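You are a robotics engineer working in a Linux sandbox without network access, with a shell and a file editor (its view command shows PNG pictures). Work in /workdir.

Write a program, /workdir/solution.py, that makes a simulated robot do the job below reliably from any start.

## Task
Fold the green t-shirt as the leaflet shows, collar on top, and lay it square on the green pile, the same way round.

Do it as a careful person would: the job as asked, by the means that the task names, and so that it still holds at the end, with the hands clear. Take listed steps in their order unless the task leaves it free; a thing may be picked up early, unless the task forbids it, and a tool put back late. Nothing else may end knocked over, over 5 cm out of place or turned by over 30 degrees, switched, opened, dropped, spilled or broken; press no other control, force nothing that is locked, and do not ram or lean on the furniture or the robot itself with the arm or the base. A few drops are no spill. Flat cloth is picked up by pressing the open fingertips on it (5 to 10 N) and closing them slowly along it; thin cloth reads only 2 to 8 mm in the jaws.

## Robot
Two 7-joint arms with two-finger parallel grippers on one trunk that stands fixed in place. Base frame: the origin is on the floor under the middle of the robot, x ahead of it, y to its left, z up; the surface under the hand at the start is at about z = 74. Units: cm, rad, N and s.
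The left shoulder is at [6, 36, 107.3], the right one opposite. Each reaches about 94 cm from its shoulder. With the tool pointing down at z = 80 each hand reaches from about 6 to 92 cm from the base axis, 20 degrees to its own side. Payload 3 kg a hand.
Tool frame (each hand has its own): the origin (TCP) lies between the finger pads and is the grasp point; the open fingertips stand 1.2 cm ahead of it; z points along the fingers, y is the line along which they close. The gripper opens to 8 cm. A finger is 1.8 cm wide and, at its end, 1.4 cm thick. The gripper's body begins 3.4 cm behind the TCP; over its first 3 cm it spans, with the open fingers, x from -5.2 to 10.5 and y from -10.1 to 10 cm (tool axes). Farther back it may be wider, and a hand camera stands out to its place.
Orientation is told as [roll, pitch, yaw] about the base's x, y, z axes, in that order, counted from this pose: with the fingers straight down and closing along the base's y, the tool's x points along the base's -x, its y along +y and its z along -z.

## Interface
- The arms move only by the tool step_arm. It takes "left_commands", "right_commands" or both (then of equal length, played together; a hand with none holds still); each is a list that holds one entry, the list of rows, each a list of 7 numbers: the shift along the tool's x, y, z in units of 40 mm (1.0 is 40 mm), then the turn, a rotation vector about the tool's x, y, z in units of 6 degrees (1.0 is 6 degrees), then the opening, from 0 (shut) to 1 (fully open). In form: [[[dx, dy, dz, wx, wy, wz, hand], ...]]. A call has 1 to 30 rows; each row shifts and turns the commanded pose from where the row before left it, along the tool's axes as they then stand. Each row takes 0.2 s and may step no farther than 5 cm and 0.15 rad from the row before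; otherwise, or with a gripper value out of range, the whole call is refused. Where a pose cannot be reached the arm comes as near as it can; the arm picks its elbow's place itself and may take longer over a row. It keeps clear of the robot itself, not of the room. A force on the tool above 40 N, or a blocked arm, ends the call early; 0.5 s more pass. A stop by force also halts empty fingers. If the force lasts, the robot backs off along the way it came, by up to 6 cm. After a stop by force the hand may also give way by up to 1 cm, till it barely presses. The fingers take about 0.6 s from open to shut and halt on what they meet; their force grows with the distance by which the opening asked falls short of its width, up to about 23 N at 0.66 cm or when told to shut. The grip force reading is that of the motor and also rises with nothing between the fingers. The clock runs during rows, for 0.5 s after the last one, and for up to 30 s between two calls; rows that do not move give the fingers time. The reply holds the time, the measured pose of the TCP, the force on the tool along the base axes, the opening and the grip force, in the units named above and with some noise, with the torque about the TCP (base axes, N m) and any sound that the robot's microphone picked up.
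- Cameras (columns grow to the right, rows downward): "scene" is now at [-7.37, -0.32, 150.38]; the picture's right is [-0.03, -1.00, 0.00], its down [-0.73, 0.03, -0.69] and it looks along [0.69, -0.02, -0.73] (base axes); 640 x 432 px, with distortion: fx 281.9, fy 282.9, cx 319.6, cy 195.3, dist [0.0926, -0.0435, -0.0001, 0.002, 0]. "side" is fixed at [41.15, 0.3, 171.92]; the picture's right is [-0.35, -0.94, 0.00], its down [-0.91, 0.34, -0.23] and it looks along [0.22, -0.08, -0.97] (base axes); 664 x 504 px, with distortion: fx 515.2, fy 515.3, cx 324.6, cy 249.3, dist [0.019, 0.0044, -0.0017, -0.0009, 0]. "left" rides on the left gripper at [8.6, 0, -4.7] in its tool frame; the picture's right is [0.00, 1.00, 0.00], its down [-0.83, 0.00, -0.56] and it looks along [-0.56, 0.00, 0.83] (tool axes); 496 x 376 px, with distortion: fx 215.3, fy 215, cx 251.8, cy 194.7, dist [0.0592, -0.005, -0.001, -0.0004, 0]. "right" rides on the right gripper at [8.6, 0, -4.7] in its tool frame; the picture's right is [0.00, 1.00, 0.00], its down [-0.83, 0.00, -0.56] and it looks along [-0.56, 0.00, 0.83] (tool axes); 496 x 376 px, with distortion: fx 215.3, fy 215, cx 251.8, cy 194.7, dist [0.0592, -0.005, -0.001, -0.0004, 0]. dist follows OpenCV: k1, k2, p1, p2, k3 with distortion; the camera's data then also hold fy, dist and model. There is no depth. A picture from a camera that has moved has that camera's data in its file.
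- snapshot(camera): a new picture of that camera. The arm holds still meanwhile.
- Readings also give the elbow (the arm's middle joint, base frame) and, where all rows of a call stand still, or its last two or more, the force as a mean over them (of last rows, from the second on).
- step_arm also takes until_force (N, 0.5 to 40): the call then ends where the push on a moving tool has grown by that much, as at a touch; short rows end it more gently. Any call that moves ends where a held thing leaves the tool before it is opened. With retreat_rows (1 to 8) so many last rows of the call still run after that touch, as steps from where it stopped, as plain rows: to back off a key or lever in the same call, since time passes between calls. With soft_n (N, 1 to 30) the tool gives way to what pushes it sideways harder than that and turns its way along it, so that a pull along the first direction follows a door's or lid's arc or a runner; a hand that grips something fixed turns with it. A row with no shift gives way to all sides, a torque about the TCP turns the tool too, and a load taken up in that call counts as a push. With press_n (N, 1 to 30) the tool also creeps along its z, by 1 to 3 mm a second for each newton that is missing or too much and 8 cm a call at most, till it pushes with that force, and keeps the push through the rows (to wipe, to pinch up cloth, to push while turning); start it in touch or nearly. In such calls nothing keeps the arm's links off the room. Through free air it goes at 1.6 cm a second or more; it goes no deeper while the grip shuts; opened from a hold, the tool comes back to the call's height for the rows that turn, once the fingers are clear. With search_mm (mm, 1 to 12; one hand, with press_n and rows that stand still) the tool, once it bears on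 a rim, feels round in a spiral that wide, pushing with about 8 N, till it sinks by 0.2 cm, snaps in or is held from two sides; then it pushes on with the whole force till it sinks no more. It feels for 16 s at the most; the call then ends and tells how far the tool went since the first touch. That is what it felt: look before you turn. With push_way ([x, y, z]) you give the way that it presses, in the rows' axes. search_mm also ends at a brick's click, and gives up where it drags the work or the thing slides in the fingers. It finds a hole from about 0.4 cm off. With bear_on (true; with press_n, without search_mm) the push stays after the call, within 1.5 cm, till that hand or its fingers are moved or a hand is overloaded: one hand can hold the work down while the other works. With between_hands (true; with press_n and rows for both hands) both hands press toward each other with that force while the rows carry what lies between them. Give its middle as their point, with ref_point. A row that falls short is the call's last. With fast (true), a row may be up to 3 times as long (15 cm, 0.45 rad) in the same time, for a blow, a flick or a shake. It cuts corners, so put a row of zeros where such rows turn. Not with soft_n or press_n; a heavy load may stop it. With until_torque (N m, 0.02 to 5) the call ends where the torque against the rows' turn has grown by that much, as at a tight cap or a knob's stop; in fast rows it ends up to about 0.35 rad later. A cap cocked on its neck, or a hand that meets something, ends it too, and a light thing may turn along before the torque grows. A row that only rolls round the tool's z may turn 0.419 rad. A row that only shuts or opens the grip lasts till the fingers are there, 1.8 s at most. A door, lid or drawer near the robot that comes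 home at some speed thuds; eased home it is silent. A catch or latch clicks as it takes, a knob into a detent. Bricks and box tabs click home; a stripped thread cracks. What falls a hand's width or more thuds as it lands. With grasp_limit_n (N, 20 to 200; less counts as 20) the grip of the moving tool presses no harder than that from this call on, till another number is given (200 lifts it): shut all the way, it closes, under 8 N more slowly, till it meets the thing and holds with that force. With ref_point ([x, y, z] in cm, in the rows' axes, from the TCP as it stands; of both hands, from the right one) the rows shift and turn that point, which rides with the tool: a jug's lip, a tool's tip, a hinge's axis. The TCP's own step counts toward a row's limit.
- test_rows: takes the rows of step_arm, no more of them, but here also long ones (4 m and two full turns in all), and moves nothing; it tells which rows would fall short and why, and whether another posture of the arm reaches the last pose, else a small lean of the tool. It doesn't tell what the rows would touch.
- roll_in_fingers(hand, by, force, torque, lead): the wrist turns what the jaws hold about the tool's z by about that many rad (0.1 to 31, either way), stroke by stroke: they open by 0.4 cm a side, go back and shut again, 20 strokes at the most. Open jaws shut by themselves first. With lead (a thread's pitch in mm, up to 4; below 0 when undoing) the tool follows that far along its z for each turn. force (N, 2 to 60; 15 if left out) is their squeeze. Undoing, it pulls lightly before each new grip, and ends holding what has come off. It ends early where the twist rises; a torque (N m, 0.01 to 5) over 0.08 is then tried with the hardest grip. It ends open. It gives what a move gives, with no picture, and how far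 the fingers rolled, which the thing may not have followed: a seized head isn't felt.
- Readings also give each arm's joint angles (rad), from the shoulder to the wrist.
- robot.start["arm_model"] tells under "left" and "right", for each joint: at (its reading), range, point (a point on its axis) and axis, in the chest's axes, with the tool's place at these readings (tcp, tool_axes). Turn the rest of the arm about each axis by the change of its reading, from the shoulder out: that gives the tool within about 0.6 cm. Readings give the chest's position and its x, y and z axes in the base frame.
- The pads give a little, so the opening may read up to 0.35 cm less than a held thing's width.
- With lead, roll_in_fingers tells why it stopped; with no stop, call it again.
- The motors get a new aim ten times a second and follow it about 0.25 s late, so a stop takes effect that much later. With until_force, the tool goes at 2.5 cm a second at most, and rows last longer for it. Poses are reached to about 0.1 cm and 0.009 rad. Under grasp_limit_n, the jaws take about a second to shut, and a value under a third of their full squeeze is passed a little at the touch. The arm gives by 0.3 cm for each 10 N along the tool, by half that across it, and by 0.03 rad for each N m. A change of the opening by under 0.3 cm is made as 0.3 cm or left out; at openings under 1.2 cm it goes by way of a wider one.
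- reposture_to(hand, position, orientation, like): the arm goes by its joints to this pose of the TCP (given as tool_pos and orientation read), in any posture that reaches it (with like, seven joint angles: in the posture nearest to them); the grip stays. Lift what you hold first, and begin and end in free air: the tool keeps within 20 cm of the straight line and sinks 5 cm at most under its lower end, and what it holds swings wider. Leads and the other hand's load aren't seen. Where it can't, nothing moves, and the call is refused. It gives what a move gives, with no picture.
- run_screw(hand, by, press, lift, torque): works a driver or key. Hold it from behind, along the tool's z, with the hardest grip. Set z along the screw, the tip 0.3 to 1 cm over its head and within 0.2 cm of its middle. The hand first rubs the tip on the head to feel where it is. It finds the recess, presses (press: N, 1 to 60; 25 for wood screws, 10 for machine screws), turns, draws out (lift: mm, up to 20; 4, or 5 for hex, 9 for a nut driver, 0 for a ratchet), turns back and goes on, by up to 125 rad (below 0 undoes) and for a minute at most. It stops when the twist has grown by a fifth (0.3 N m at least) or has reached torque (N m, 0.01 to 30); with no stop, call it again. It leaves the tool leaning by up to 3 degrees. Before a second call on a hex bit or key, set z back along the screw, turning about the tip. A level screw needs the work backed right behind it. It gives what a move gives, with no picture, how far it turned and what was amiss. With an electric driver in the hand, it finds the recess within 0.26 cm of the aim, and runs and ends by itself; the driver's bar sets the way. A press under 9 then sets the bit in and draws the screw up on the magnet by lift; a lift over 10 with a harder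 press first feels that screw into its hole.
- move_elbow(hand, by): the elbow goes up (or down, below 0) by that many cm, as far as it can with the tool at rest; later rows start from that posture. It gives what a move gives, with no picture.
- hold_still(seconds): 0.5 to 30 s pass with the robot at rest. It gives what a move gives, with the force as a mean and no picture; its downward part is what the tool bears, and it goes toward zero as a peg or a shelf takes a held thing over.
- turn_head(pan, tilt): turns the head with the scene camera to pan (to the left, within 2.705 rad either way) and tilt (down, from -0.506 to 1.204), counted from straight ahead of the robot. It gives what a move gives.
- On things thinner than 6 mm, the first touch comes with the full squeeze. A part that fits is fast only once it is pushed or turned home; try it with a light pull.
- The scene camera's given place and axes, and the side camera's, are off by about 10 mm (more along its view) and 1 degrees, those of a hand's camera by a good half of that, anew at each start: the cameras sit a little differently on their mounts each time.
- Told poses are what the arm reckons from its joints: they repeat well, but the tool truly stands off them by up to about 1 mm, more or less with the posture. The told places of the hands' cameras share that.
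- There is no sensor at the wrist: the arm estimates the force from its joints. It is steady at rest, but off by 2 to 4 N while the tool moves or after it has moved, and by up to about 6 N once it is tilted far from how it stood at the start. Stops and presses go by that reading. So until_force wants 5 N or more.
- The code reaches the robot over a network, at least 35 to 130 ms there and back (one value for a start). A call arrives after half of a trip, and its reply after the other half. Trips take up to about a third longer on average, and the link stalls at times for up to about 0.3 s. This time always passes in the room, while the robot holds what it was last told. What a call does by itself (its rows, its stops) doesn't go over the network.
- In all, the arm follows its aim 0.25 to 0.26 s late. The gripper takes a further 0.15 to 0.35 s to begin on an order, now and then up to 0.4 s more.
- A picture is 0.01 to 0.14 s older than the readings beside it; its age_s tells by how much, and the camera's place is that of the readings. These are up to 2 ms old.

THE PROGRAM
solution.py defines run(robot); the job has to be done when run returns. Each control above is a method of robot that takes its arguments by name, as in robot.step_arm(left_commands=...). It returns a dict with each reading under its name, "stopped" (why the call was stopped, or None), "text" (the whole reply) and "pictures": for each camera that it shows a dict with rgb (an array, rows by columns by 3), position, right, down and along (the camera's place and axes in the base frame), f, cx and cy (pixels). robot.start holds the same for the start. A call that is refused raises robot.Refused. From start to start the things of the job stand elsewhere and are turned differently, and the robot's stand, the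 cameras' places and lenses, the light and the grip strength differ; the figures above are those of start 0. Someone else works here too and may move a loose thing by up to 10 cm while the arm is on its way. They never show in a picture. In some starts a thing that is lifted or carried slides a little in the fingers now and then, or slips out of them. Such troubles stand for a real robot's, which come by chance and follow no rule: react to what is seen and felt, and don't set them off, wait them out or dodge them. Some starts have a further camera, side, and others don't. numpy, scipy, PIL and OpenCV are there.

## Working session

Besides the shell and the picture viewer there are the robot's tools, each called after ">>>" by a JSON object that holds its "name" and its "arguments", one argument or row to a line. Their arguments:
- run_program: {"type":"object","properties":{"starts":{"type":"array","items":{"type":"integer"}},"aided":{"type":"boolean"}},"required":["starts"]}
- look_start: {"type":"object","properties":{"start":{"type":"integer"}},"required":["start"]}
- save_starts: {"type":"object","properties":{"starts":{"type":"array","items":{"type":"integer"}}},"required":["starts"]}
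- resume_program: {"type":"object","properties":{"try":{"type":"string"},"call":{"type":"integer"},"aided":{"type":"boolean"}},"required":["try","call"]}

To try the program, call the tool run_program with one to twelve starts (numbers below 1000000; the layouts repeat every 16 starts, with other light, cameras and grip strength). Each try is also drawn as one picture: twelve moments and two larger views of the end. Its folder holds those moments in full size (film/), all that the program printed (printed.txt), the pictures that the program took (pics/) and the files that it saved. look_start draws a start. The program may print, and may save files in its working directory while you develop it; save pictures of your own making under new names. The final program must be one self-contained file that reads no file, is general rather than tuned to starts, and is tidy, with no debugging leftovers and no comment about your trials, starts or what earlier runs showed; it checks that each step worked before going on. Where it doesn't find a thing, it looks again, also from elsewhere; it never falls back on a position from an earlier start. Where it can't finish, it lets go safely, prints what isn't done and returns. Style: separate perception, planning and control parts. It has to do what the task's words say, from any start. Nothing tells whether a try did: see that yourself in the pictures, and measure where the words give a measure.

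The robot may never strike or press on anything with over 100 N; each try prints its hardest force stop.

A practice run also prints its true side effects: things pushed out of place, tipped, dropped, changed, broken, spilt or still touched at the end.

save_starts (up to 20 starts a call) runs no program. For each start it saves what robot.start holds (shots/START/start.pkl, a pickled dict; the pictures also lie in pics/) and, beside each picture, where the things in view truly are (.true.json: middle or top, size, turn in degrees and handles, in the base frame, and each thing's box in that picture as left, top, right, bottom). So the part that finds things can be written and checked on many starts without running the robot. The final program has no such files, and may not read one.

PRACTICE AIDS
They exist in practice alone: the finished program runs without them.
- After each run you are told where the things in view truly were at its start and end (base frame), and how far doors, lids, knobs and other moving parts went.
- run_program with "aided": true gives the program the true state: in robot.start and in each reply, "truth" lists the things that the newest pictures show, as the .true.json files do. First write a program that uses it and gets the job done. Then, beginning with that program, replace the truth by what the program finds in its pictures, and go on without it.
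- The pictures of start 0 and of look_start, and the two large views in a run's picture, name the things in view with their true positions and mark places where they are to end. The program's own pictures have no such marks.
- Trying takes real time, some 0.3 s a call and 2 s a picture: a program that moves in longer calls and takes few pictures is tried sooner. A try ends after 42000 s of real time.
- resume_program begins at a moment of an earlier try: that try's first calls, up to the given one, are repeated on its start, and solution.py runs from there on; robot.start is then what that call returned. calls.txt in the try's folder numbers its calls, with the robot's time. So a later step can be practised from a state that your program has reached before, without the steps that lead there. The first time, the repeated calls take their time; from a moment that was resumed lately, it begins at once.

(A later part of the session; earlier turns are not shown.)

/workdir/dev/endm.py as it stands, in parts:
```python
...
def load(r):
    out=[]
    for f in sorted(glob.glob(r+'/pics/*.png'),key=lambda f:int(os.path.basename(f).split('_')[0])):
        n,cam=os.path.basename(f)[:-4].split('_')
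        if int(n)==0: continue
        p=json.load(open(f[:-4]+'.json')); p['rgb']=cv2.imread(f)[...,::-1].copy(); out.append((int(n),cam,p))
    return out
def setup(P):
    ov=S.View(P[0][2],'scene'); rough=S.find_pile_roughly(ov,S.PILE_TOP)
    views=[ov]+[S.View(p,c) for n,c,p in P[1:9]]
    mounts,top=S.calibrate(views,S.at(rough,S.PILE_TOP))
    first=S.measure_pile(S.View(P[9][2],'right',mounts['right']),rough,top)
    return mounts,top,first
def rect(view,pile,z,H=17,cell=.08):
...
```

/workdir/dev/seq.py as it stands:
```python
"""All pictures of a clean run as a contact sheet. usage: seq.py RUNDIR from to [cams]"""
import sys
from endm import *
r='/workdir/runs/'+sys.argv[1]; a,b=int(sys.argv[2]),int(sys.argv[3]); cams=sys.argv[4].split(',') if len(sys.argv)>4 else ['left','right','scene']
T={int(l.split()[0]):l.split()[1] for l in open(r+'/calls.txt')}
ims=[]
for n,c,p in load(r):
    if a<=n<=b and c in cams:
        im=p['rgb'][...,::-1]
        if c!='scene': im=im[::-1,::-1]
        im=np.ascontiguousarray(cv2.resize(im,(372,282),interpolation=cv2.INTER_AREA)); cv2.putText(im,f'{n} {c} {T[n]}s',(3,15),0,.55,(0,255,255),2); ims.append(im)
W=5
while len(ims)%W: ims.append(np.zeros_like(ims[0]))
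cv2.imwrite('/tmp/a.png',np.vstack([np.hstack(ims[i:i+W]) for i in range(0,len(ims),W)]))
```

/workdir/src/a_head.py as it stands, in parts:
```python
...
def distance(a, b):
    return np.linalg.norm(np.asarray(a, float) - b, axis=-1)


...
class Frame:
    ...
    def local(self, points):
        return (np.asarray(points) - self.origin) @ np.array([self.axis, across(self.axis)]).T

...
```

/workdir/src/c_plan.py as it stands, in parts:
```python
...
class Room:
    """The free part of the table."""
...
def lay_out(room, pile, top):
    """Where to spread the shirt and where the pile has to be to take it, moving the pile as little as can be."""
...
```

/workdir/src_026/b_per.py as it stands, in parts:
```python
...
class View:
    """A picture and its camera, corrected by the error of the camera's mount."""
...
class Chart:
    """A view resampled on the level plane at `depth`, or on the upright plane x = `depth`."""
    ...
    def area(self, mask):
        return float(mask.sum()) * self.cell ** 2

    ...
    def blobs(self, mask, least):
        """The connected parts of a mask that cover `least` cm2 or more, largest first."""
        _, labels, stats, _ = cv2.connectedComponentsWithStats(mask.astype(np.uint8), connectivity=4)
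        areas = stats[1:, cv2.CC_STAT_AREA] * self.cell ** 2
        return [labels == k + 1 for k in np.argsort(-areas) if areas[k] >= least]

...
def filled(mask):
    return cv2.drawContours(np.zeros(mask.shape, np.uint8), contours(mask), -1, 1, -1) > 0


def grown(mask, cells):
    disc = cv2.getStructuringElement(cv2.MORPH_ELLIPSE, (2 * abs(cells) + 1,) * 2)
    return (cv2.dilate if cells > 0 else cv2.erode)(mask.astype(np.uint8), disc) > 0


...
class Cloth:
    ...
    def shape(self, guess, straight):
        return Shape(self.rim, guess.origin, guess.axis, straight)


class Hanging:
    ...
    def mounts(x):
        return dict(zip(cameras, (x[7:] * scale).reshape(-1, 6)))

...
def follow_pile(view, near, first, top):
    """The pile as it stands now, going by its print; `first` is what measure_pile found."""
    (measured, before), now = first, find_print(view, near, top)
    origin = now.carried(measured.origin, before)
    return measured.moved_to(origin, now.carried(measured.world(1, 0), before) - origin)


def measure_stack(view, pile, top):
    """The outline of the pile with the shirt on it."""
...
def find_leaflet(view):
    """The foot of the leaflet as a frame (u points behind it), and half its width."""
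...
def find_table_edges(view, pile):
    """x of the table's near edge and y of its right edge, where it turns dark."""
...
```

View /tmp/a.png

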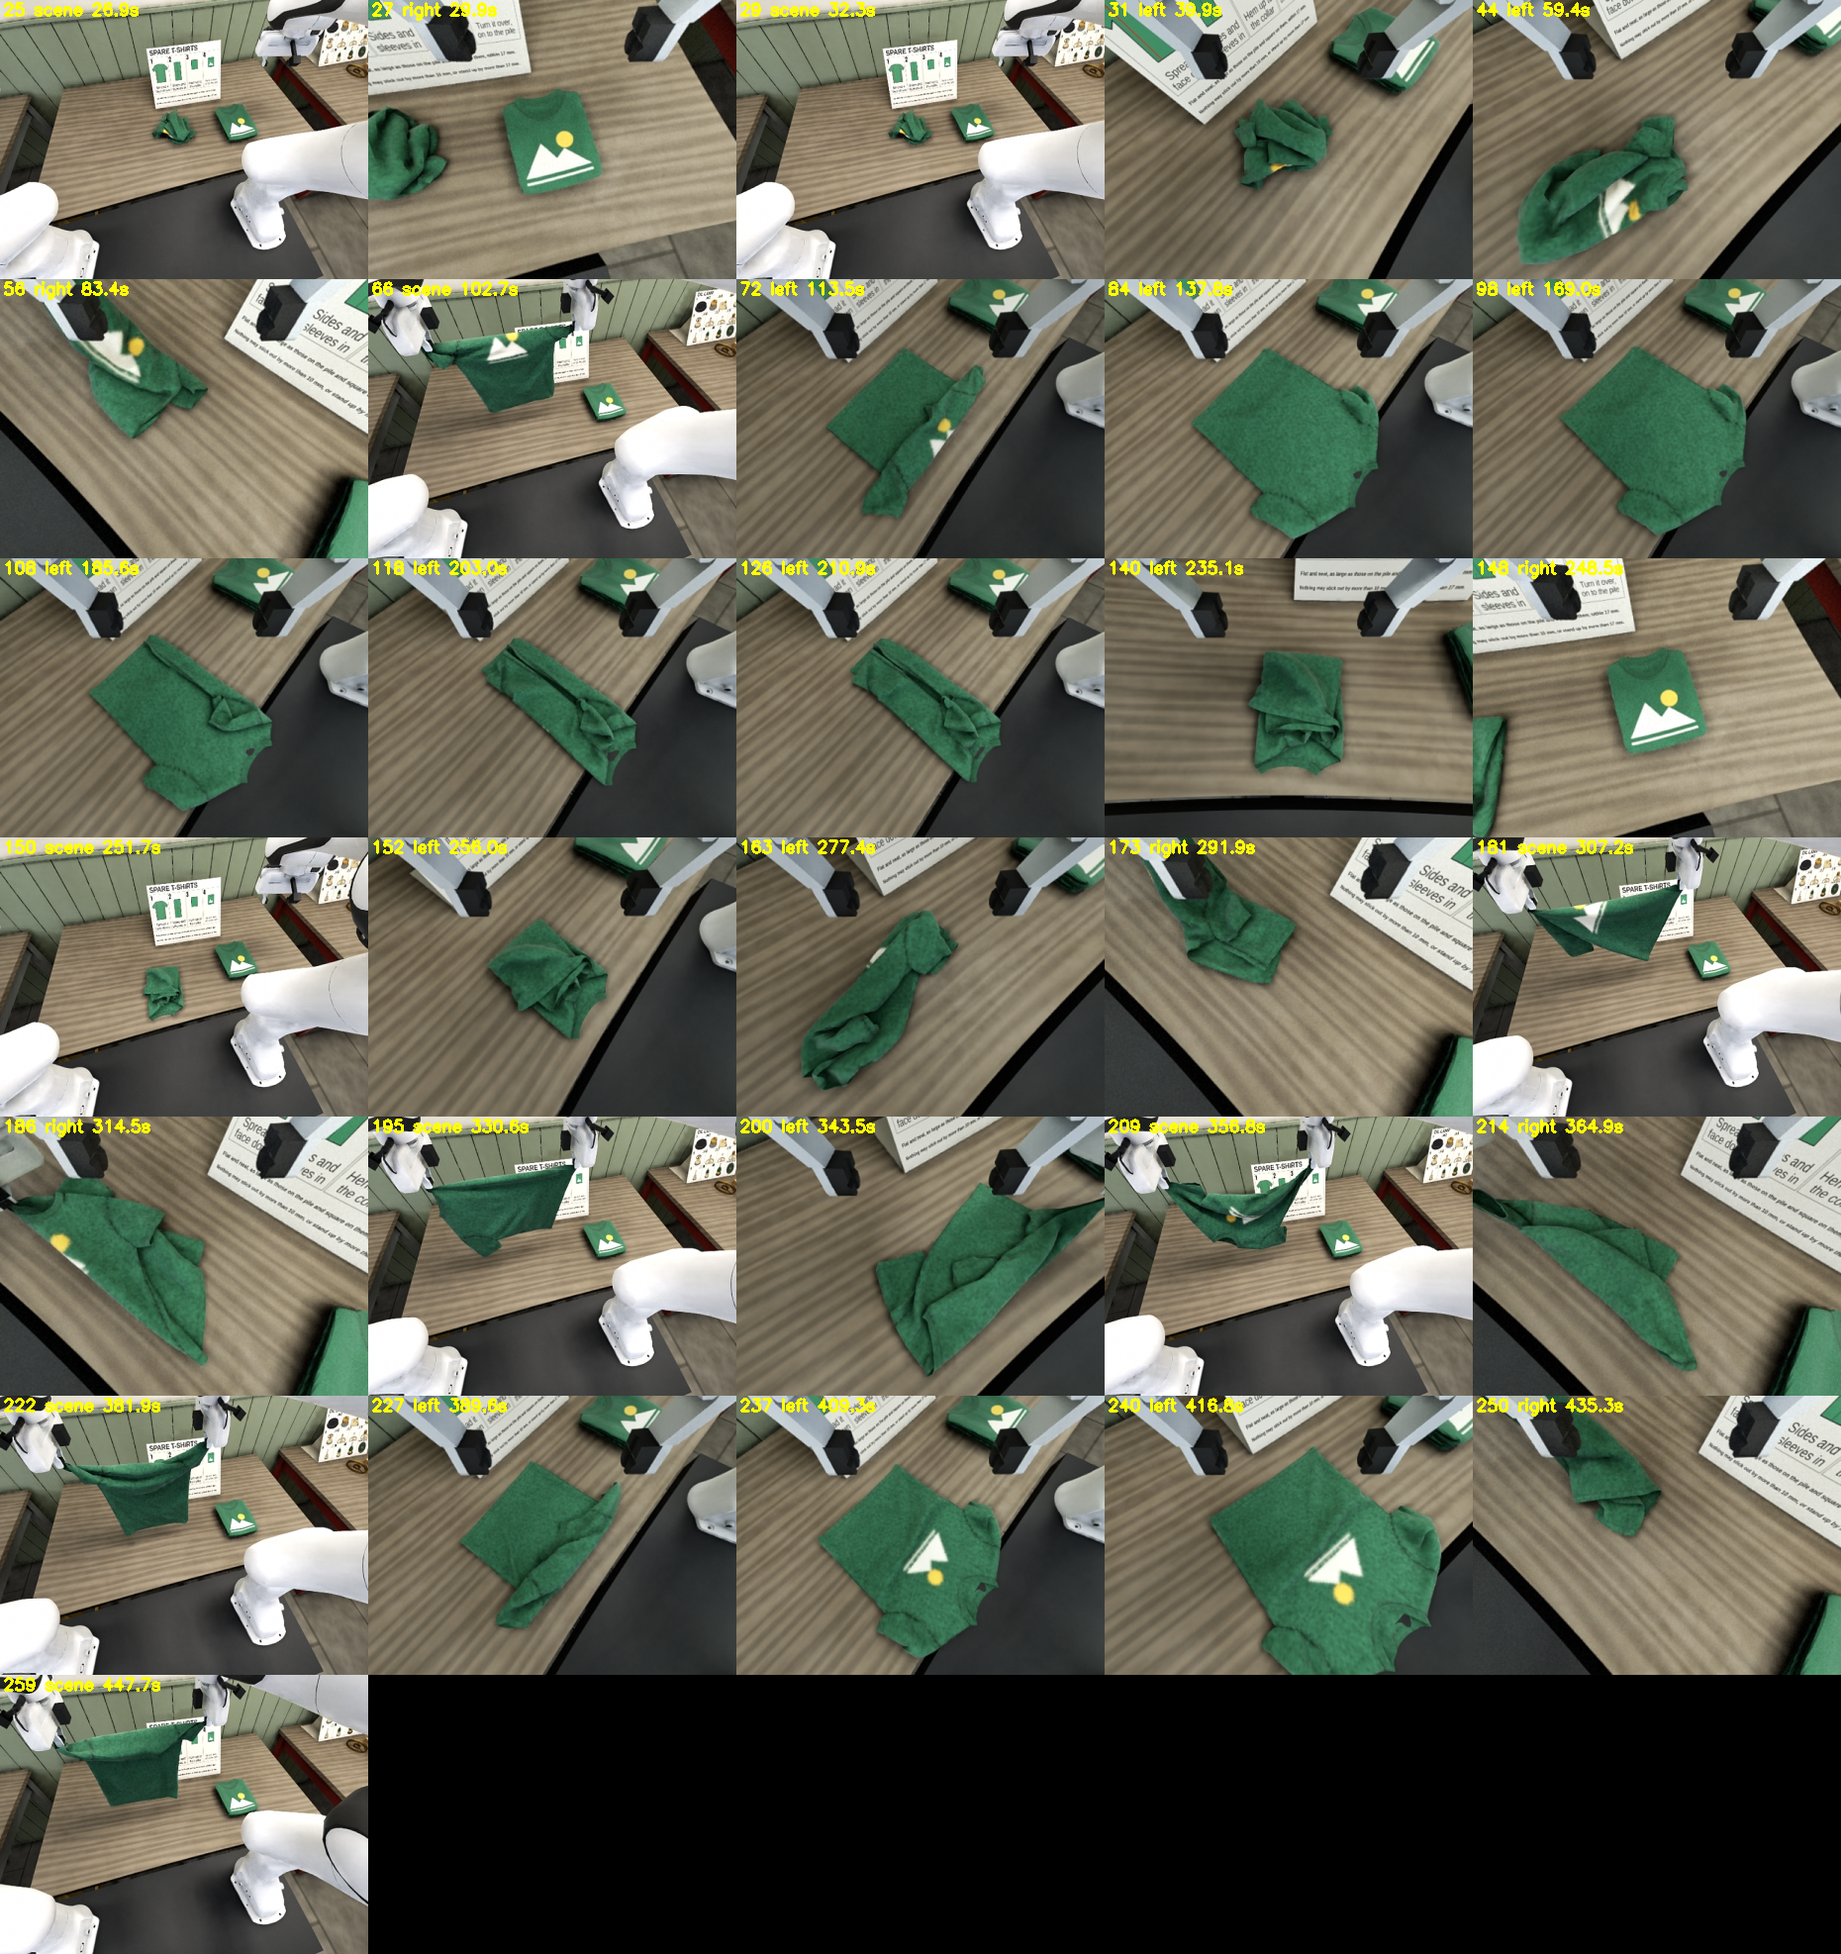

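```bash
cd /workdir/dev; python3 seq.py 026_start109 260 480
```

```text
(no output)
```

View /tmp/a.png

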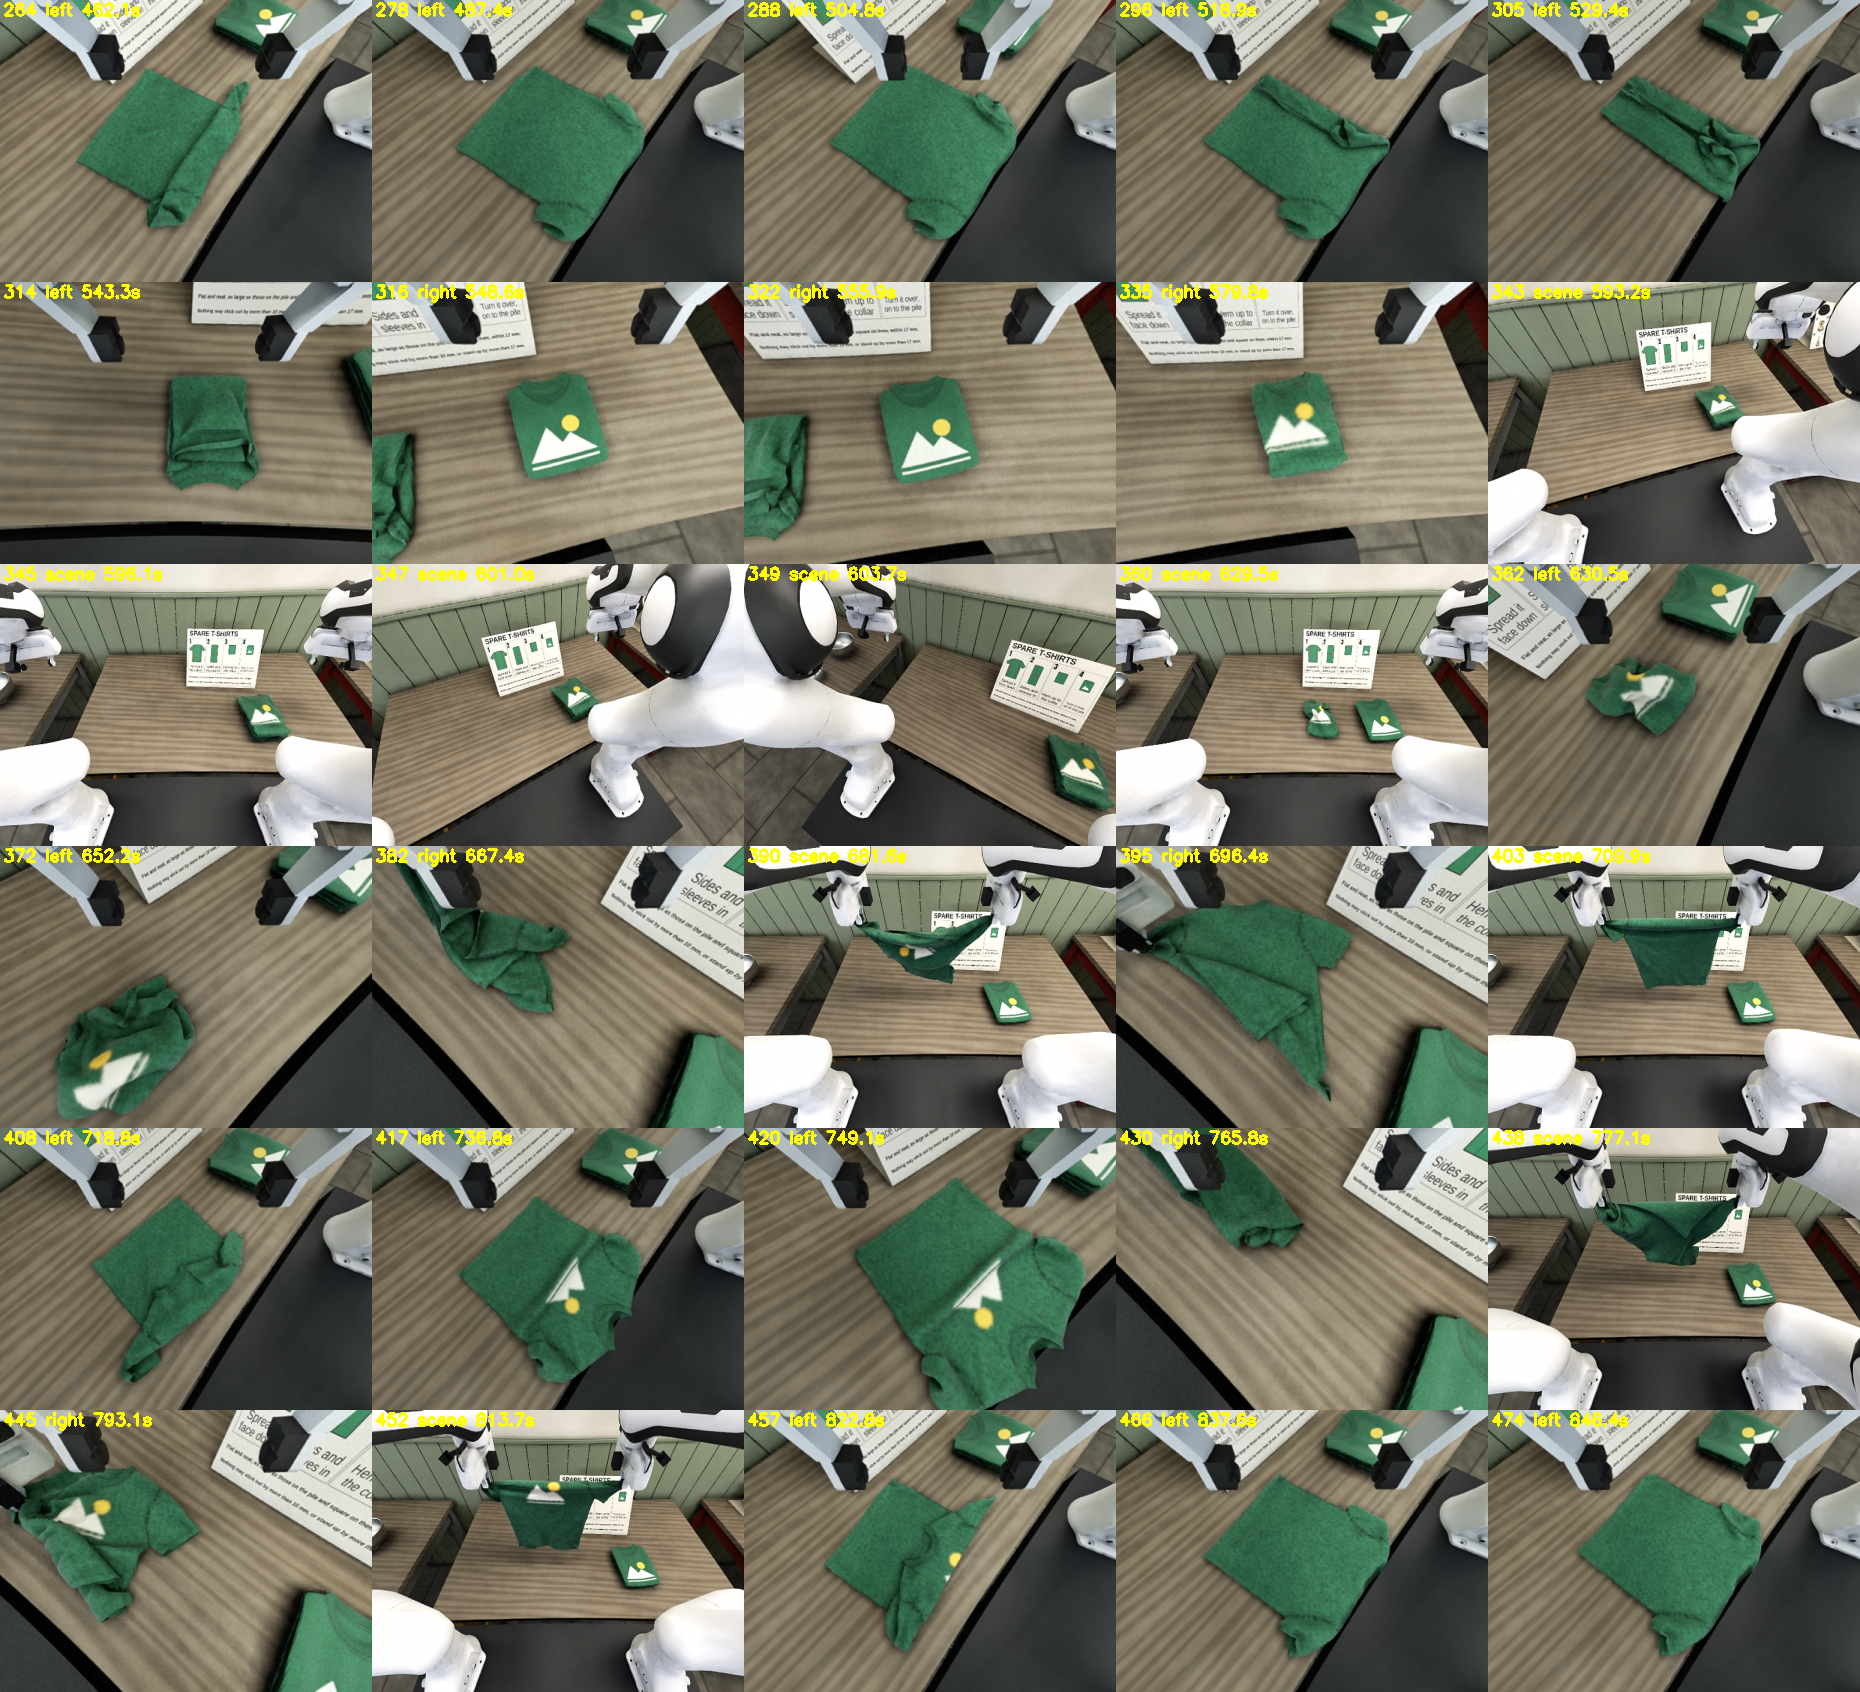

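```bash
cd /workdir/dev; cat > t23.py <<'E'
from endm import *
r='/workdir/runs/026_start109'; P=load(r); mounts,top,first=setup(P); D={n:S.View(p,c,mounts[c]) for n,c,p in P}
print('top',top, 'pile',first[0].origin,first[0].length,first[0].width)
pile=S.follow_pile(D[322],first[0].origin+[0,8],first,top)
v=D[335]
rim=pile.local(S.measure_stack(v,pile,top)); print(np.array([rim.max(0),-rim.min(0)])-[pile.length/2,pile.width/2])
# why no print
chart=S.Chart(v,pile.origin-22,pile.origin+22,top+2); blue=chart.rgb[...,2]; body=S.filled(S.grown(S.grown(chart.green,5),-5))
for sun in chart.blobs(chart.yellow&S.grown(body,-4),3):
    middle=chart.middle(sun); close=(S.distance(chart.xy,middle)<14.5)&body
    base,bright=np.median(blue[chart.green&close]),np.percentile(blue[close],93)
    w=np.clip((blue-base)/max(bright-base,1)*2.5-.75,0,1)*close; parts=chart.blobs(w>.5,3)
    print('sun',chart.area(sun),base,bright,[chart.area(p) for p in parts])
ims=[rect(v,pile,top+1.3), cv2.resize(np.dstack([chart.green,chart.yellow,body]).astype(np.uint8)[::-1,::-1]*255,(425,425))]
print(len(ims))
room=S.Room(*S.find_table_edges(D[25],first[0].origin),*S.find_leaflet(D[25])); hem,place=S.lay_out(room,first[0],top); print('near',room.near_edge,'hem',hem,'place',place,'leaflet',room.leaflet.origin,room.leaflet.axis)
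row=[]
for n in (98,108,118,126,140,296,305,314,474,485,495,507):
    if n not in D: print('no',n); continue
    ch=S.Chart(D[n],hem+(-46,-18),hem+(5,18),75.0,.12); im=np.ascontiguousarray(np.clip(ch.rgb[::-1,::-1,::-1]*1.4,0,255).astype(np.uint8)); cv2.putText(im,str(n),(4,20),0,.7,(255,255,255),2); row.append(im)
while len(row)%6: row.append(row[-1]*0)
g=np.vstack([np.hstack(row[i:i+6]) for i in range(0,len(row),6)]); t=np.hstack(ims); t=np.pad(t,((0,0),(0,g.shape[1]-t.shape[1]),(0,0)))
cv2.imwrite('/tmp/a.png',np.vstack([t,g]))
print([ (n,c) for n,c,p in P if n>470])
E
python3 t23.py
```

```text
top 78.59520068966377 pile [ 42.47651161 -44.52107704] 22.061009758914402 17.84597294712537
[[ 1.16843215  0.87449356]
 [ 0.60338415 -0.29608124]]
2
near 18.0 hem [56.  0.] place [ 42.3605917  -40.52275707] leaflet [ 63.75 -22.75] [ 0.99937774 -0.03527216]
no 485
[(474, 'left'), (486, 'left'), (495, 'left'), (507, 'left'), (514, 'right'), (516, 'scene'), (518, 'left'), (528, 'left'), (537, 'right'), (546, 'scene'), (551, 'right'), (559, 'scene'), (564, 'right'), (571, 'scene'), (576, 'left'), (584, 'scene'), (596, 'right')]
```

View /tmp/a.png

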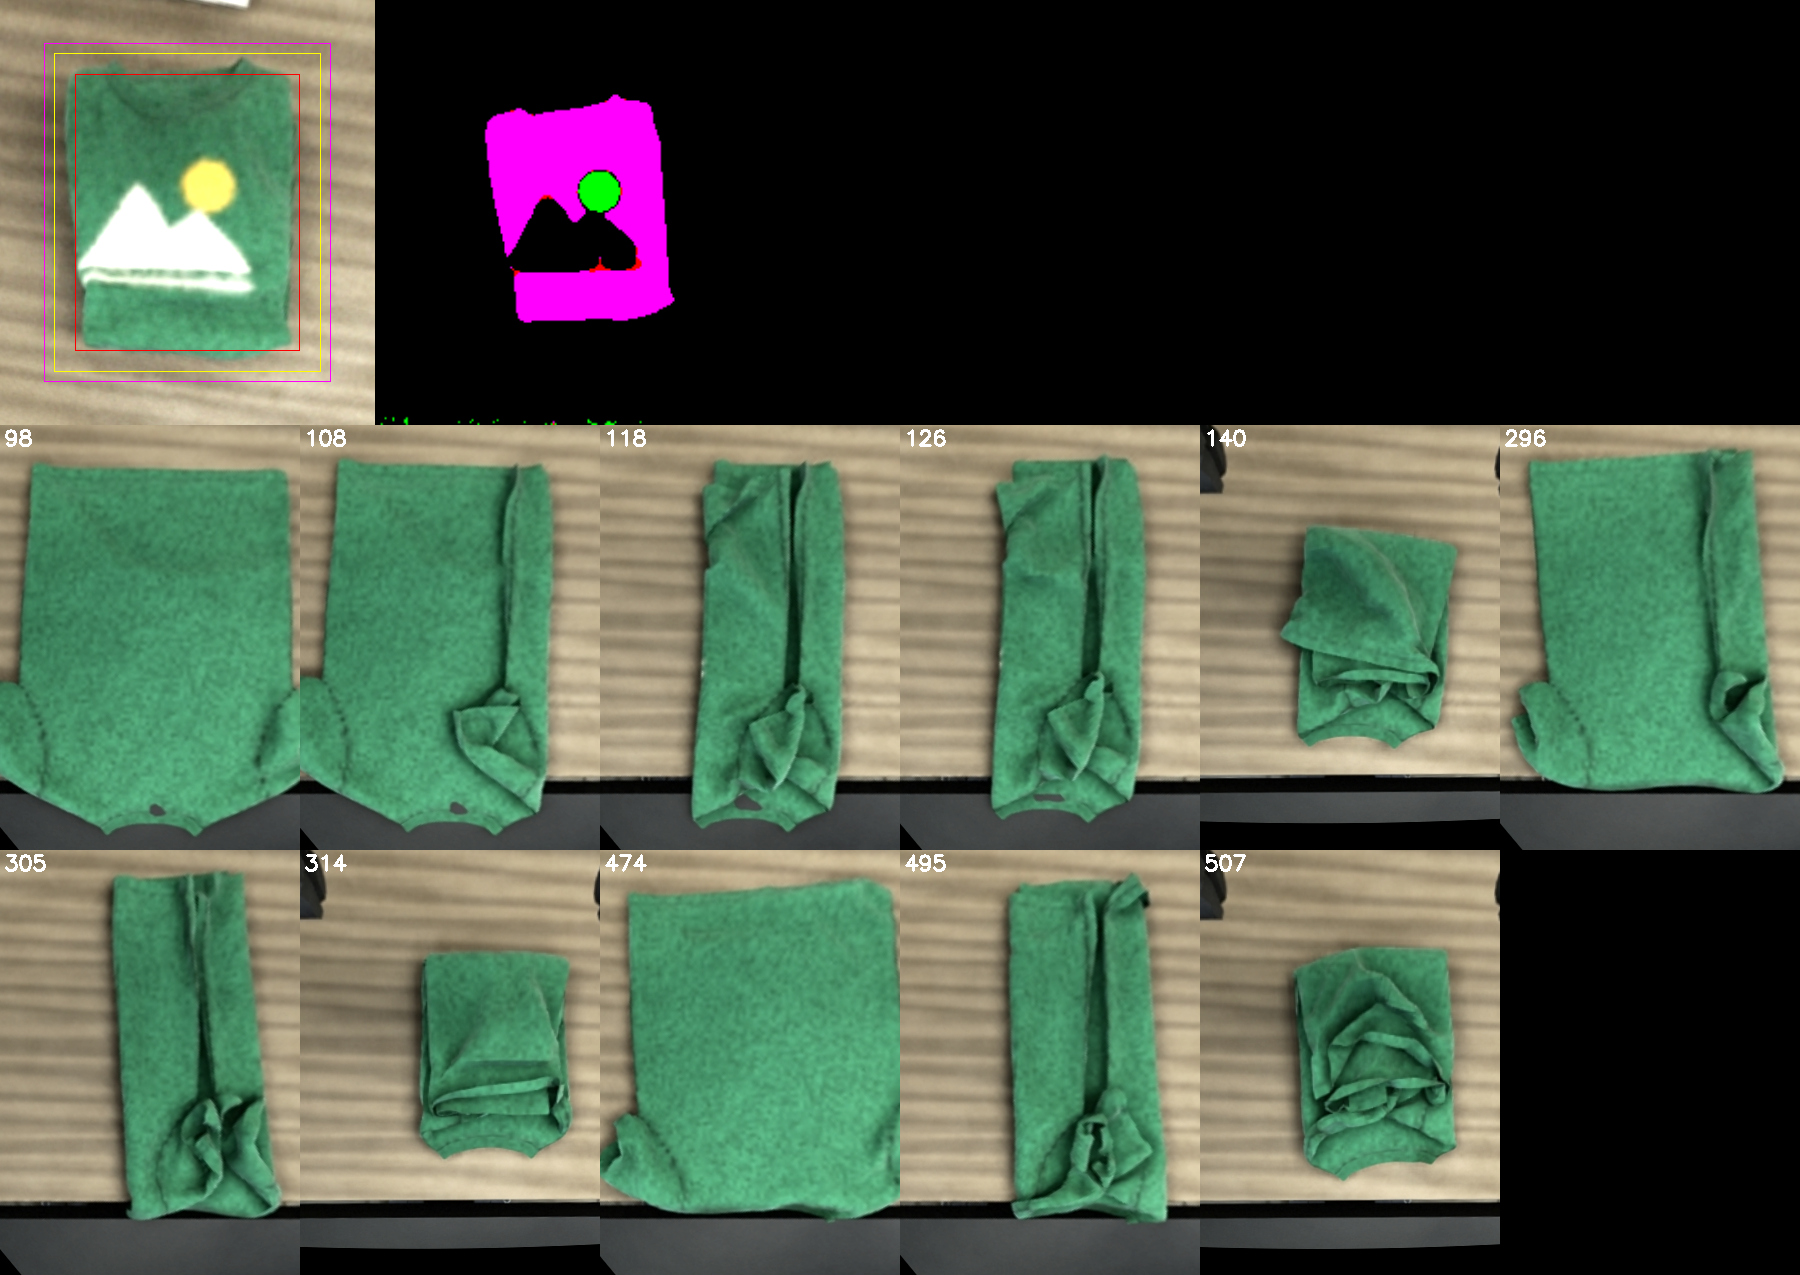

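```bash
cd /workdir/dev; python3 seq.py 026_start110 25 300; cp /tmp/a.png /tmp/b.png; python3 seq.py 026_start106 25 245
```

```text
Traceback (most recent call last):
  File "/workdir/dev/seq.py", line 11, in <module>
    im=np.ascontiguousarray(cv2.resize(im,(372,282),interpolation=cv2.INTER_AREA)); cv2.putText(im,f'{n} {c} {T[n]}s',(3,15),0,.55,(0,255,255),2); ims.append(im)
                                                                                                              ~^^^
KeyError: 237
```

View /tmp/b.png

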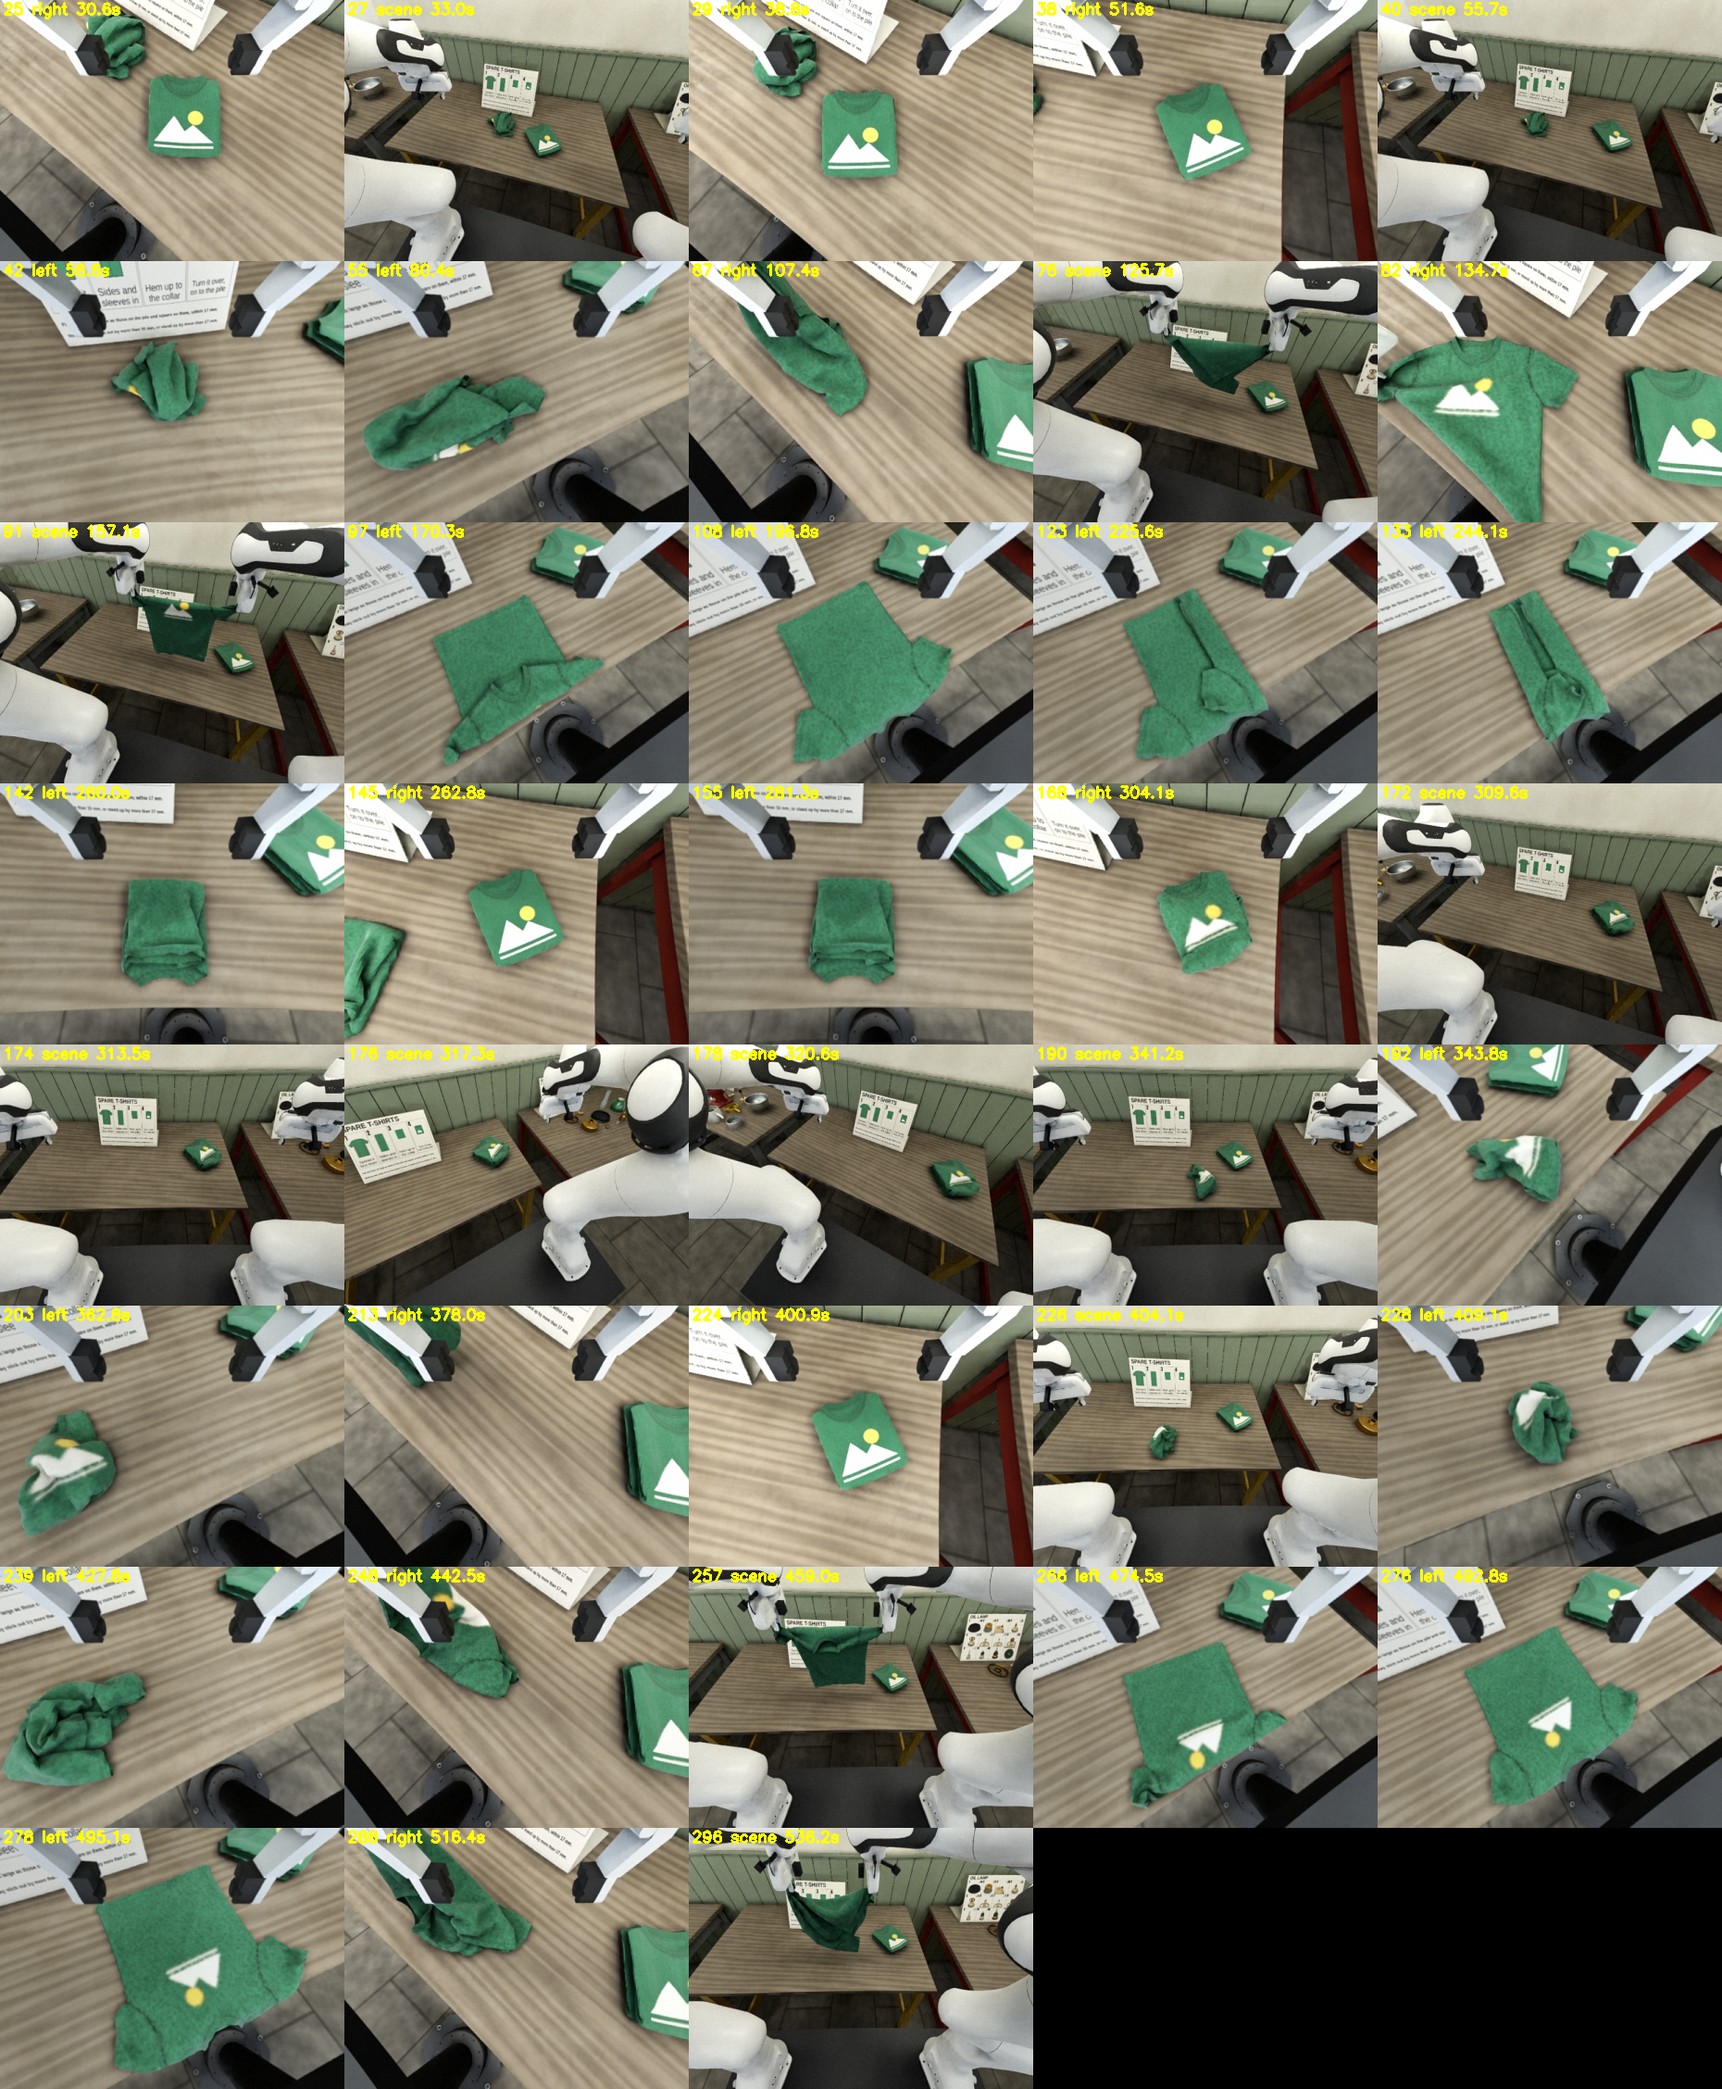

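View /tmp/a.png

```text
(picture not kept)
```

```bash
cd /workdir/dev; sed -i 's/{T\[n\]}s//; s/(372,282)/(310,235)/; s/^W=5/W=6/' seq.py; python3 seq.py 026_start106 40 200
```

```text
(no output)
```

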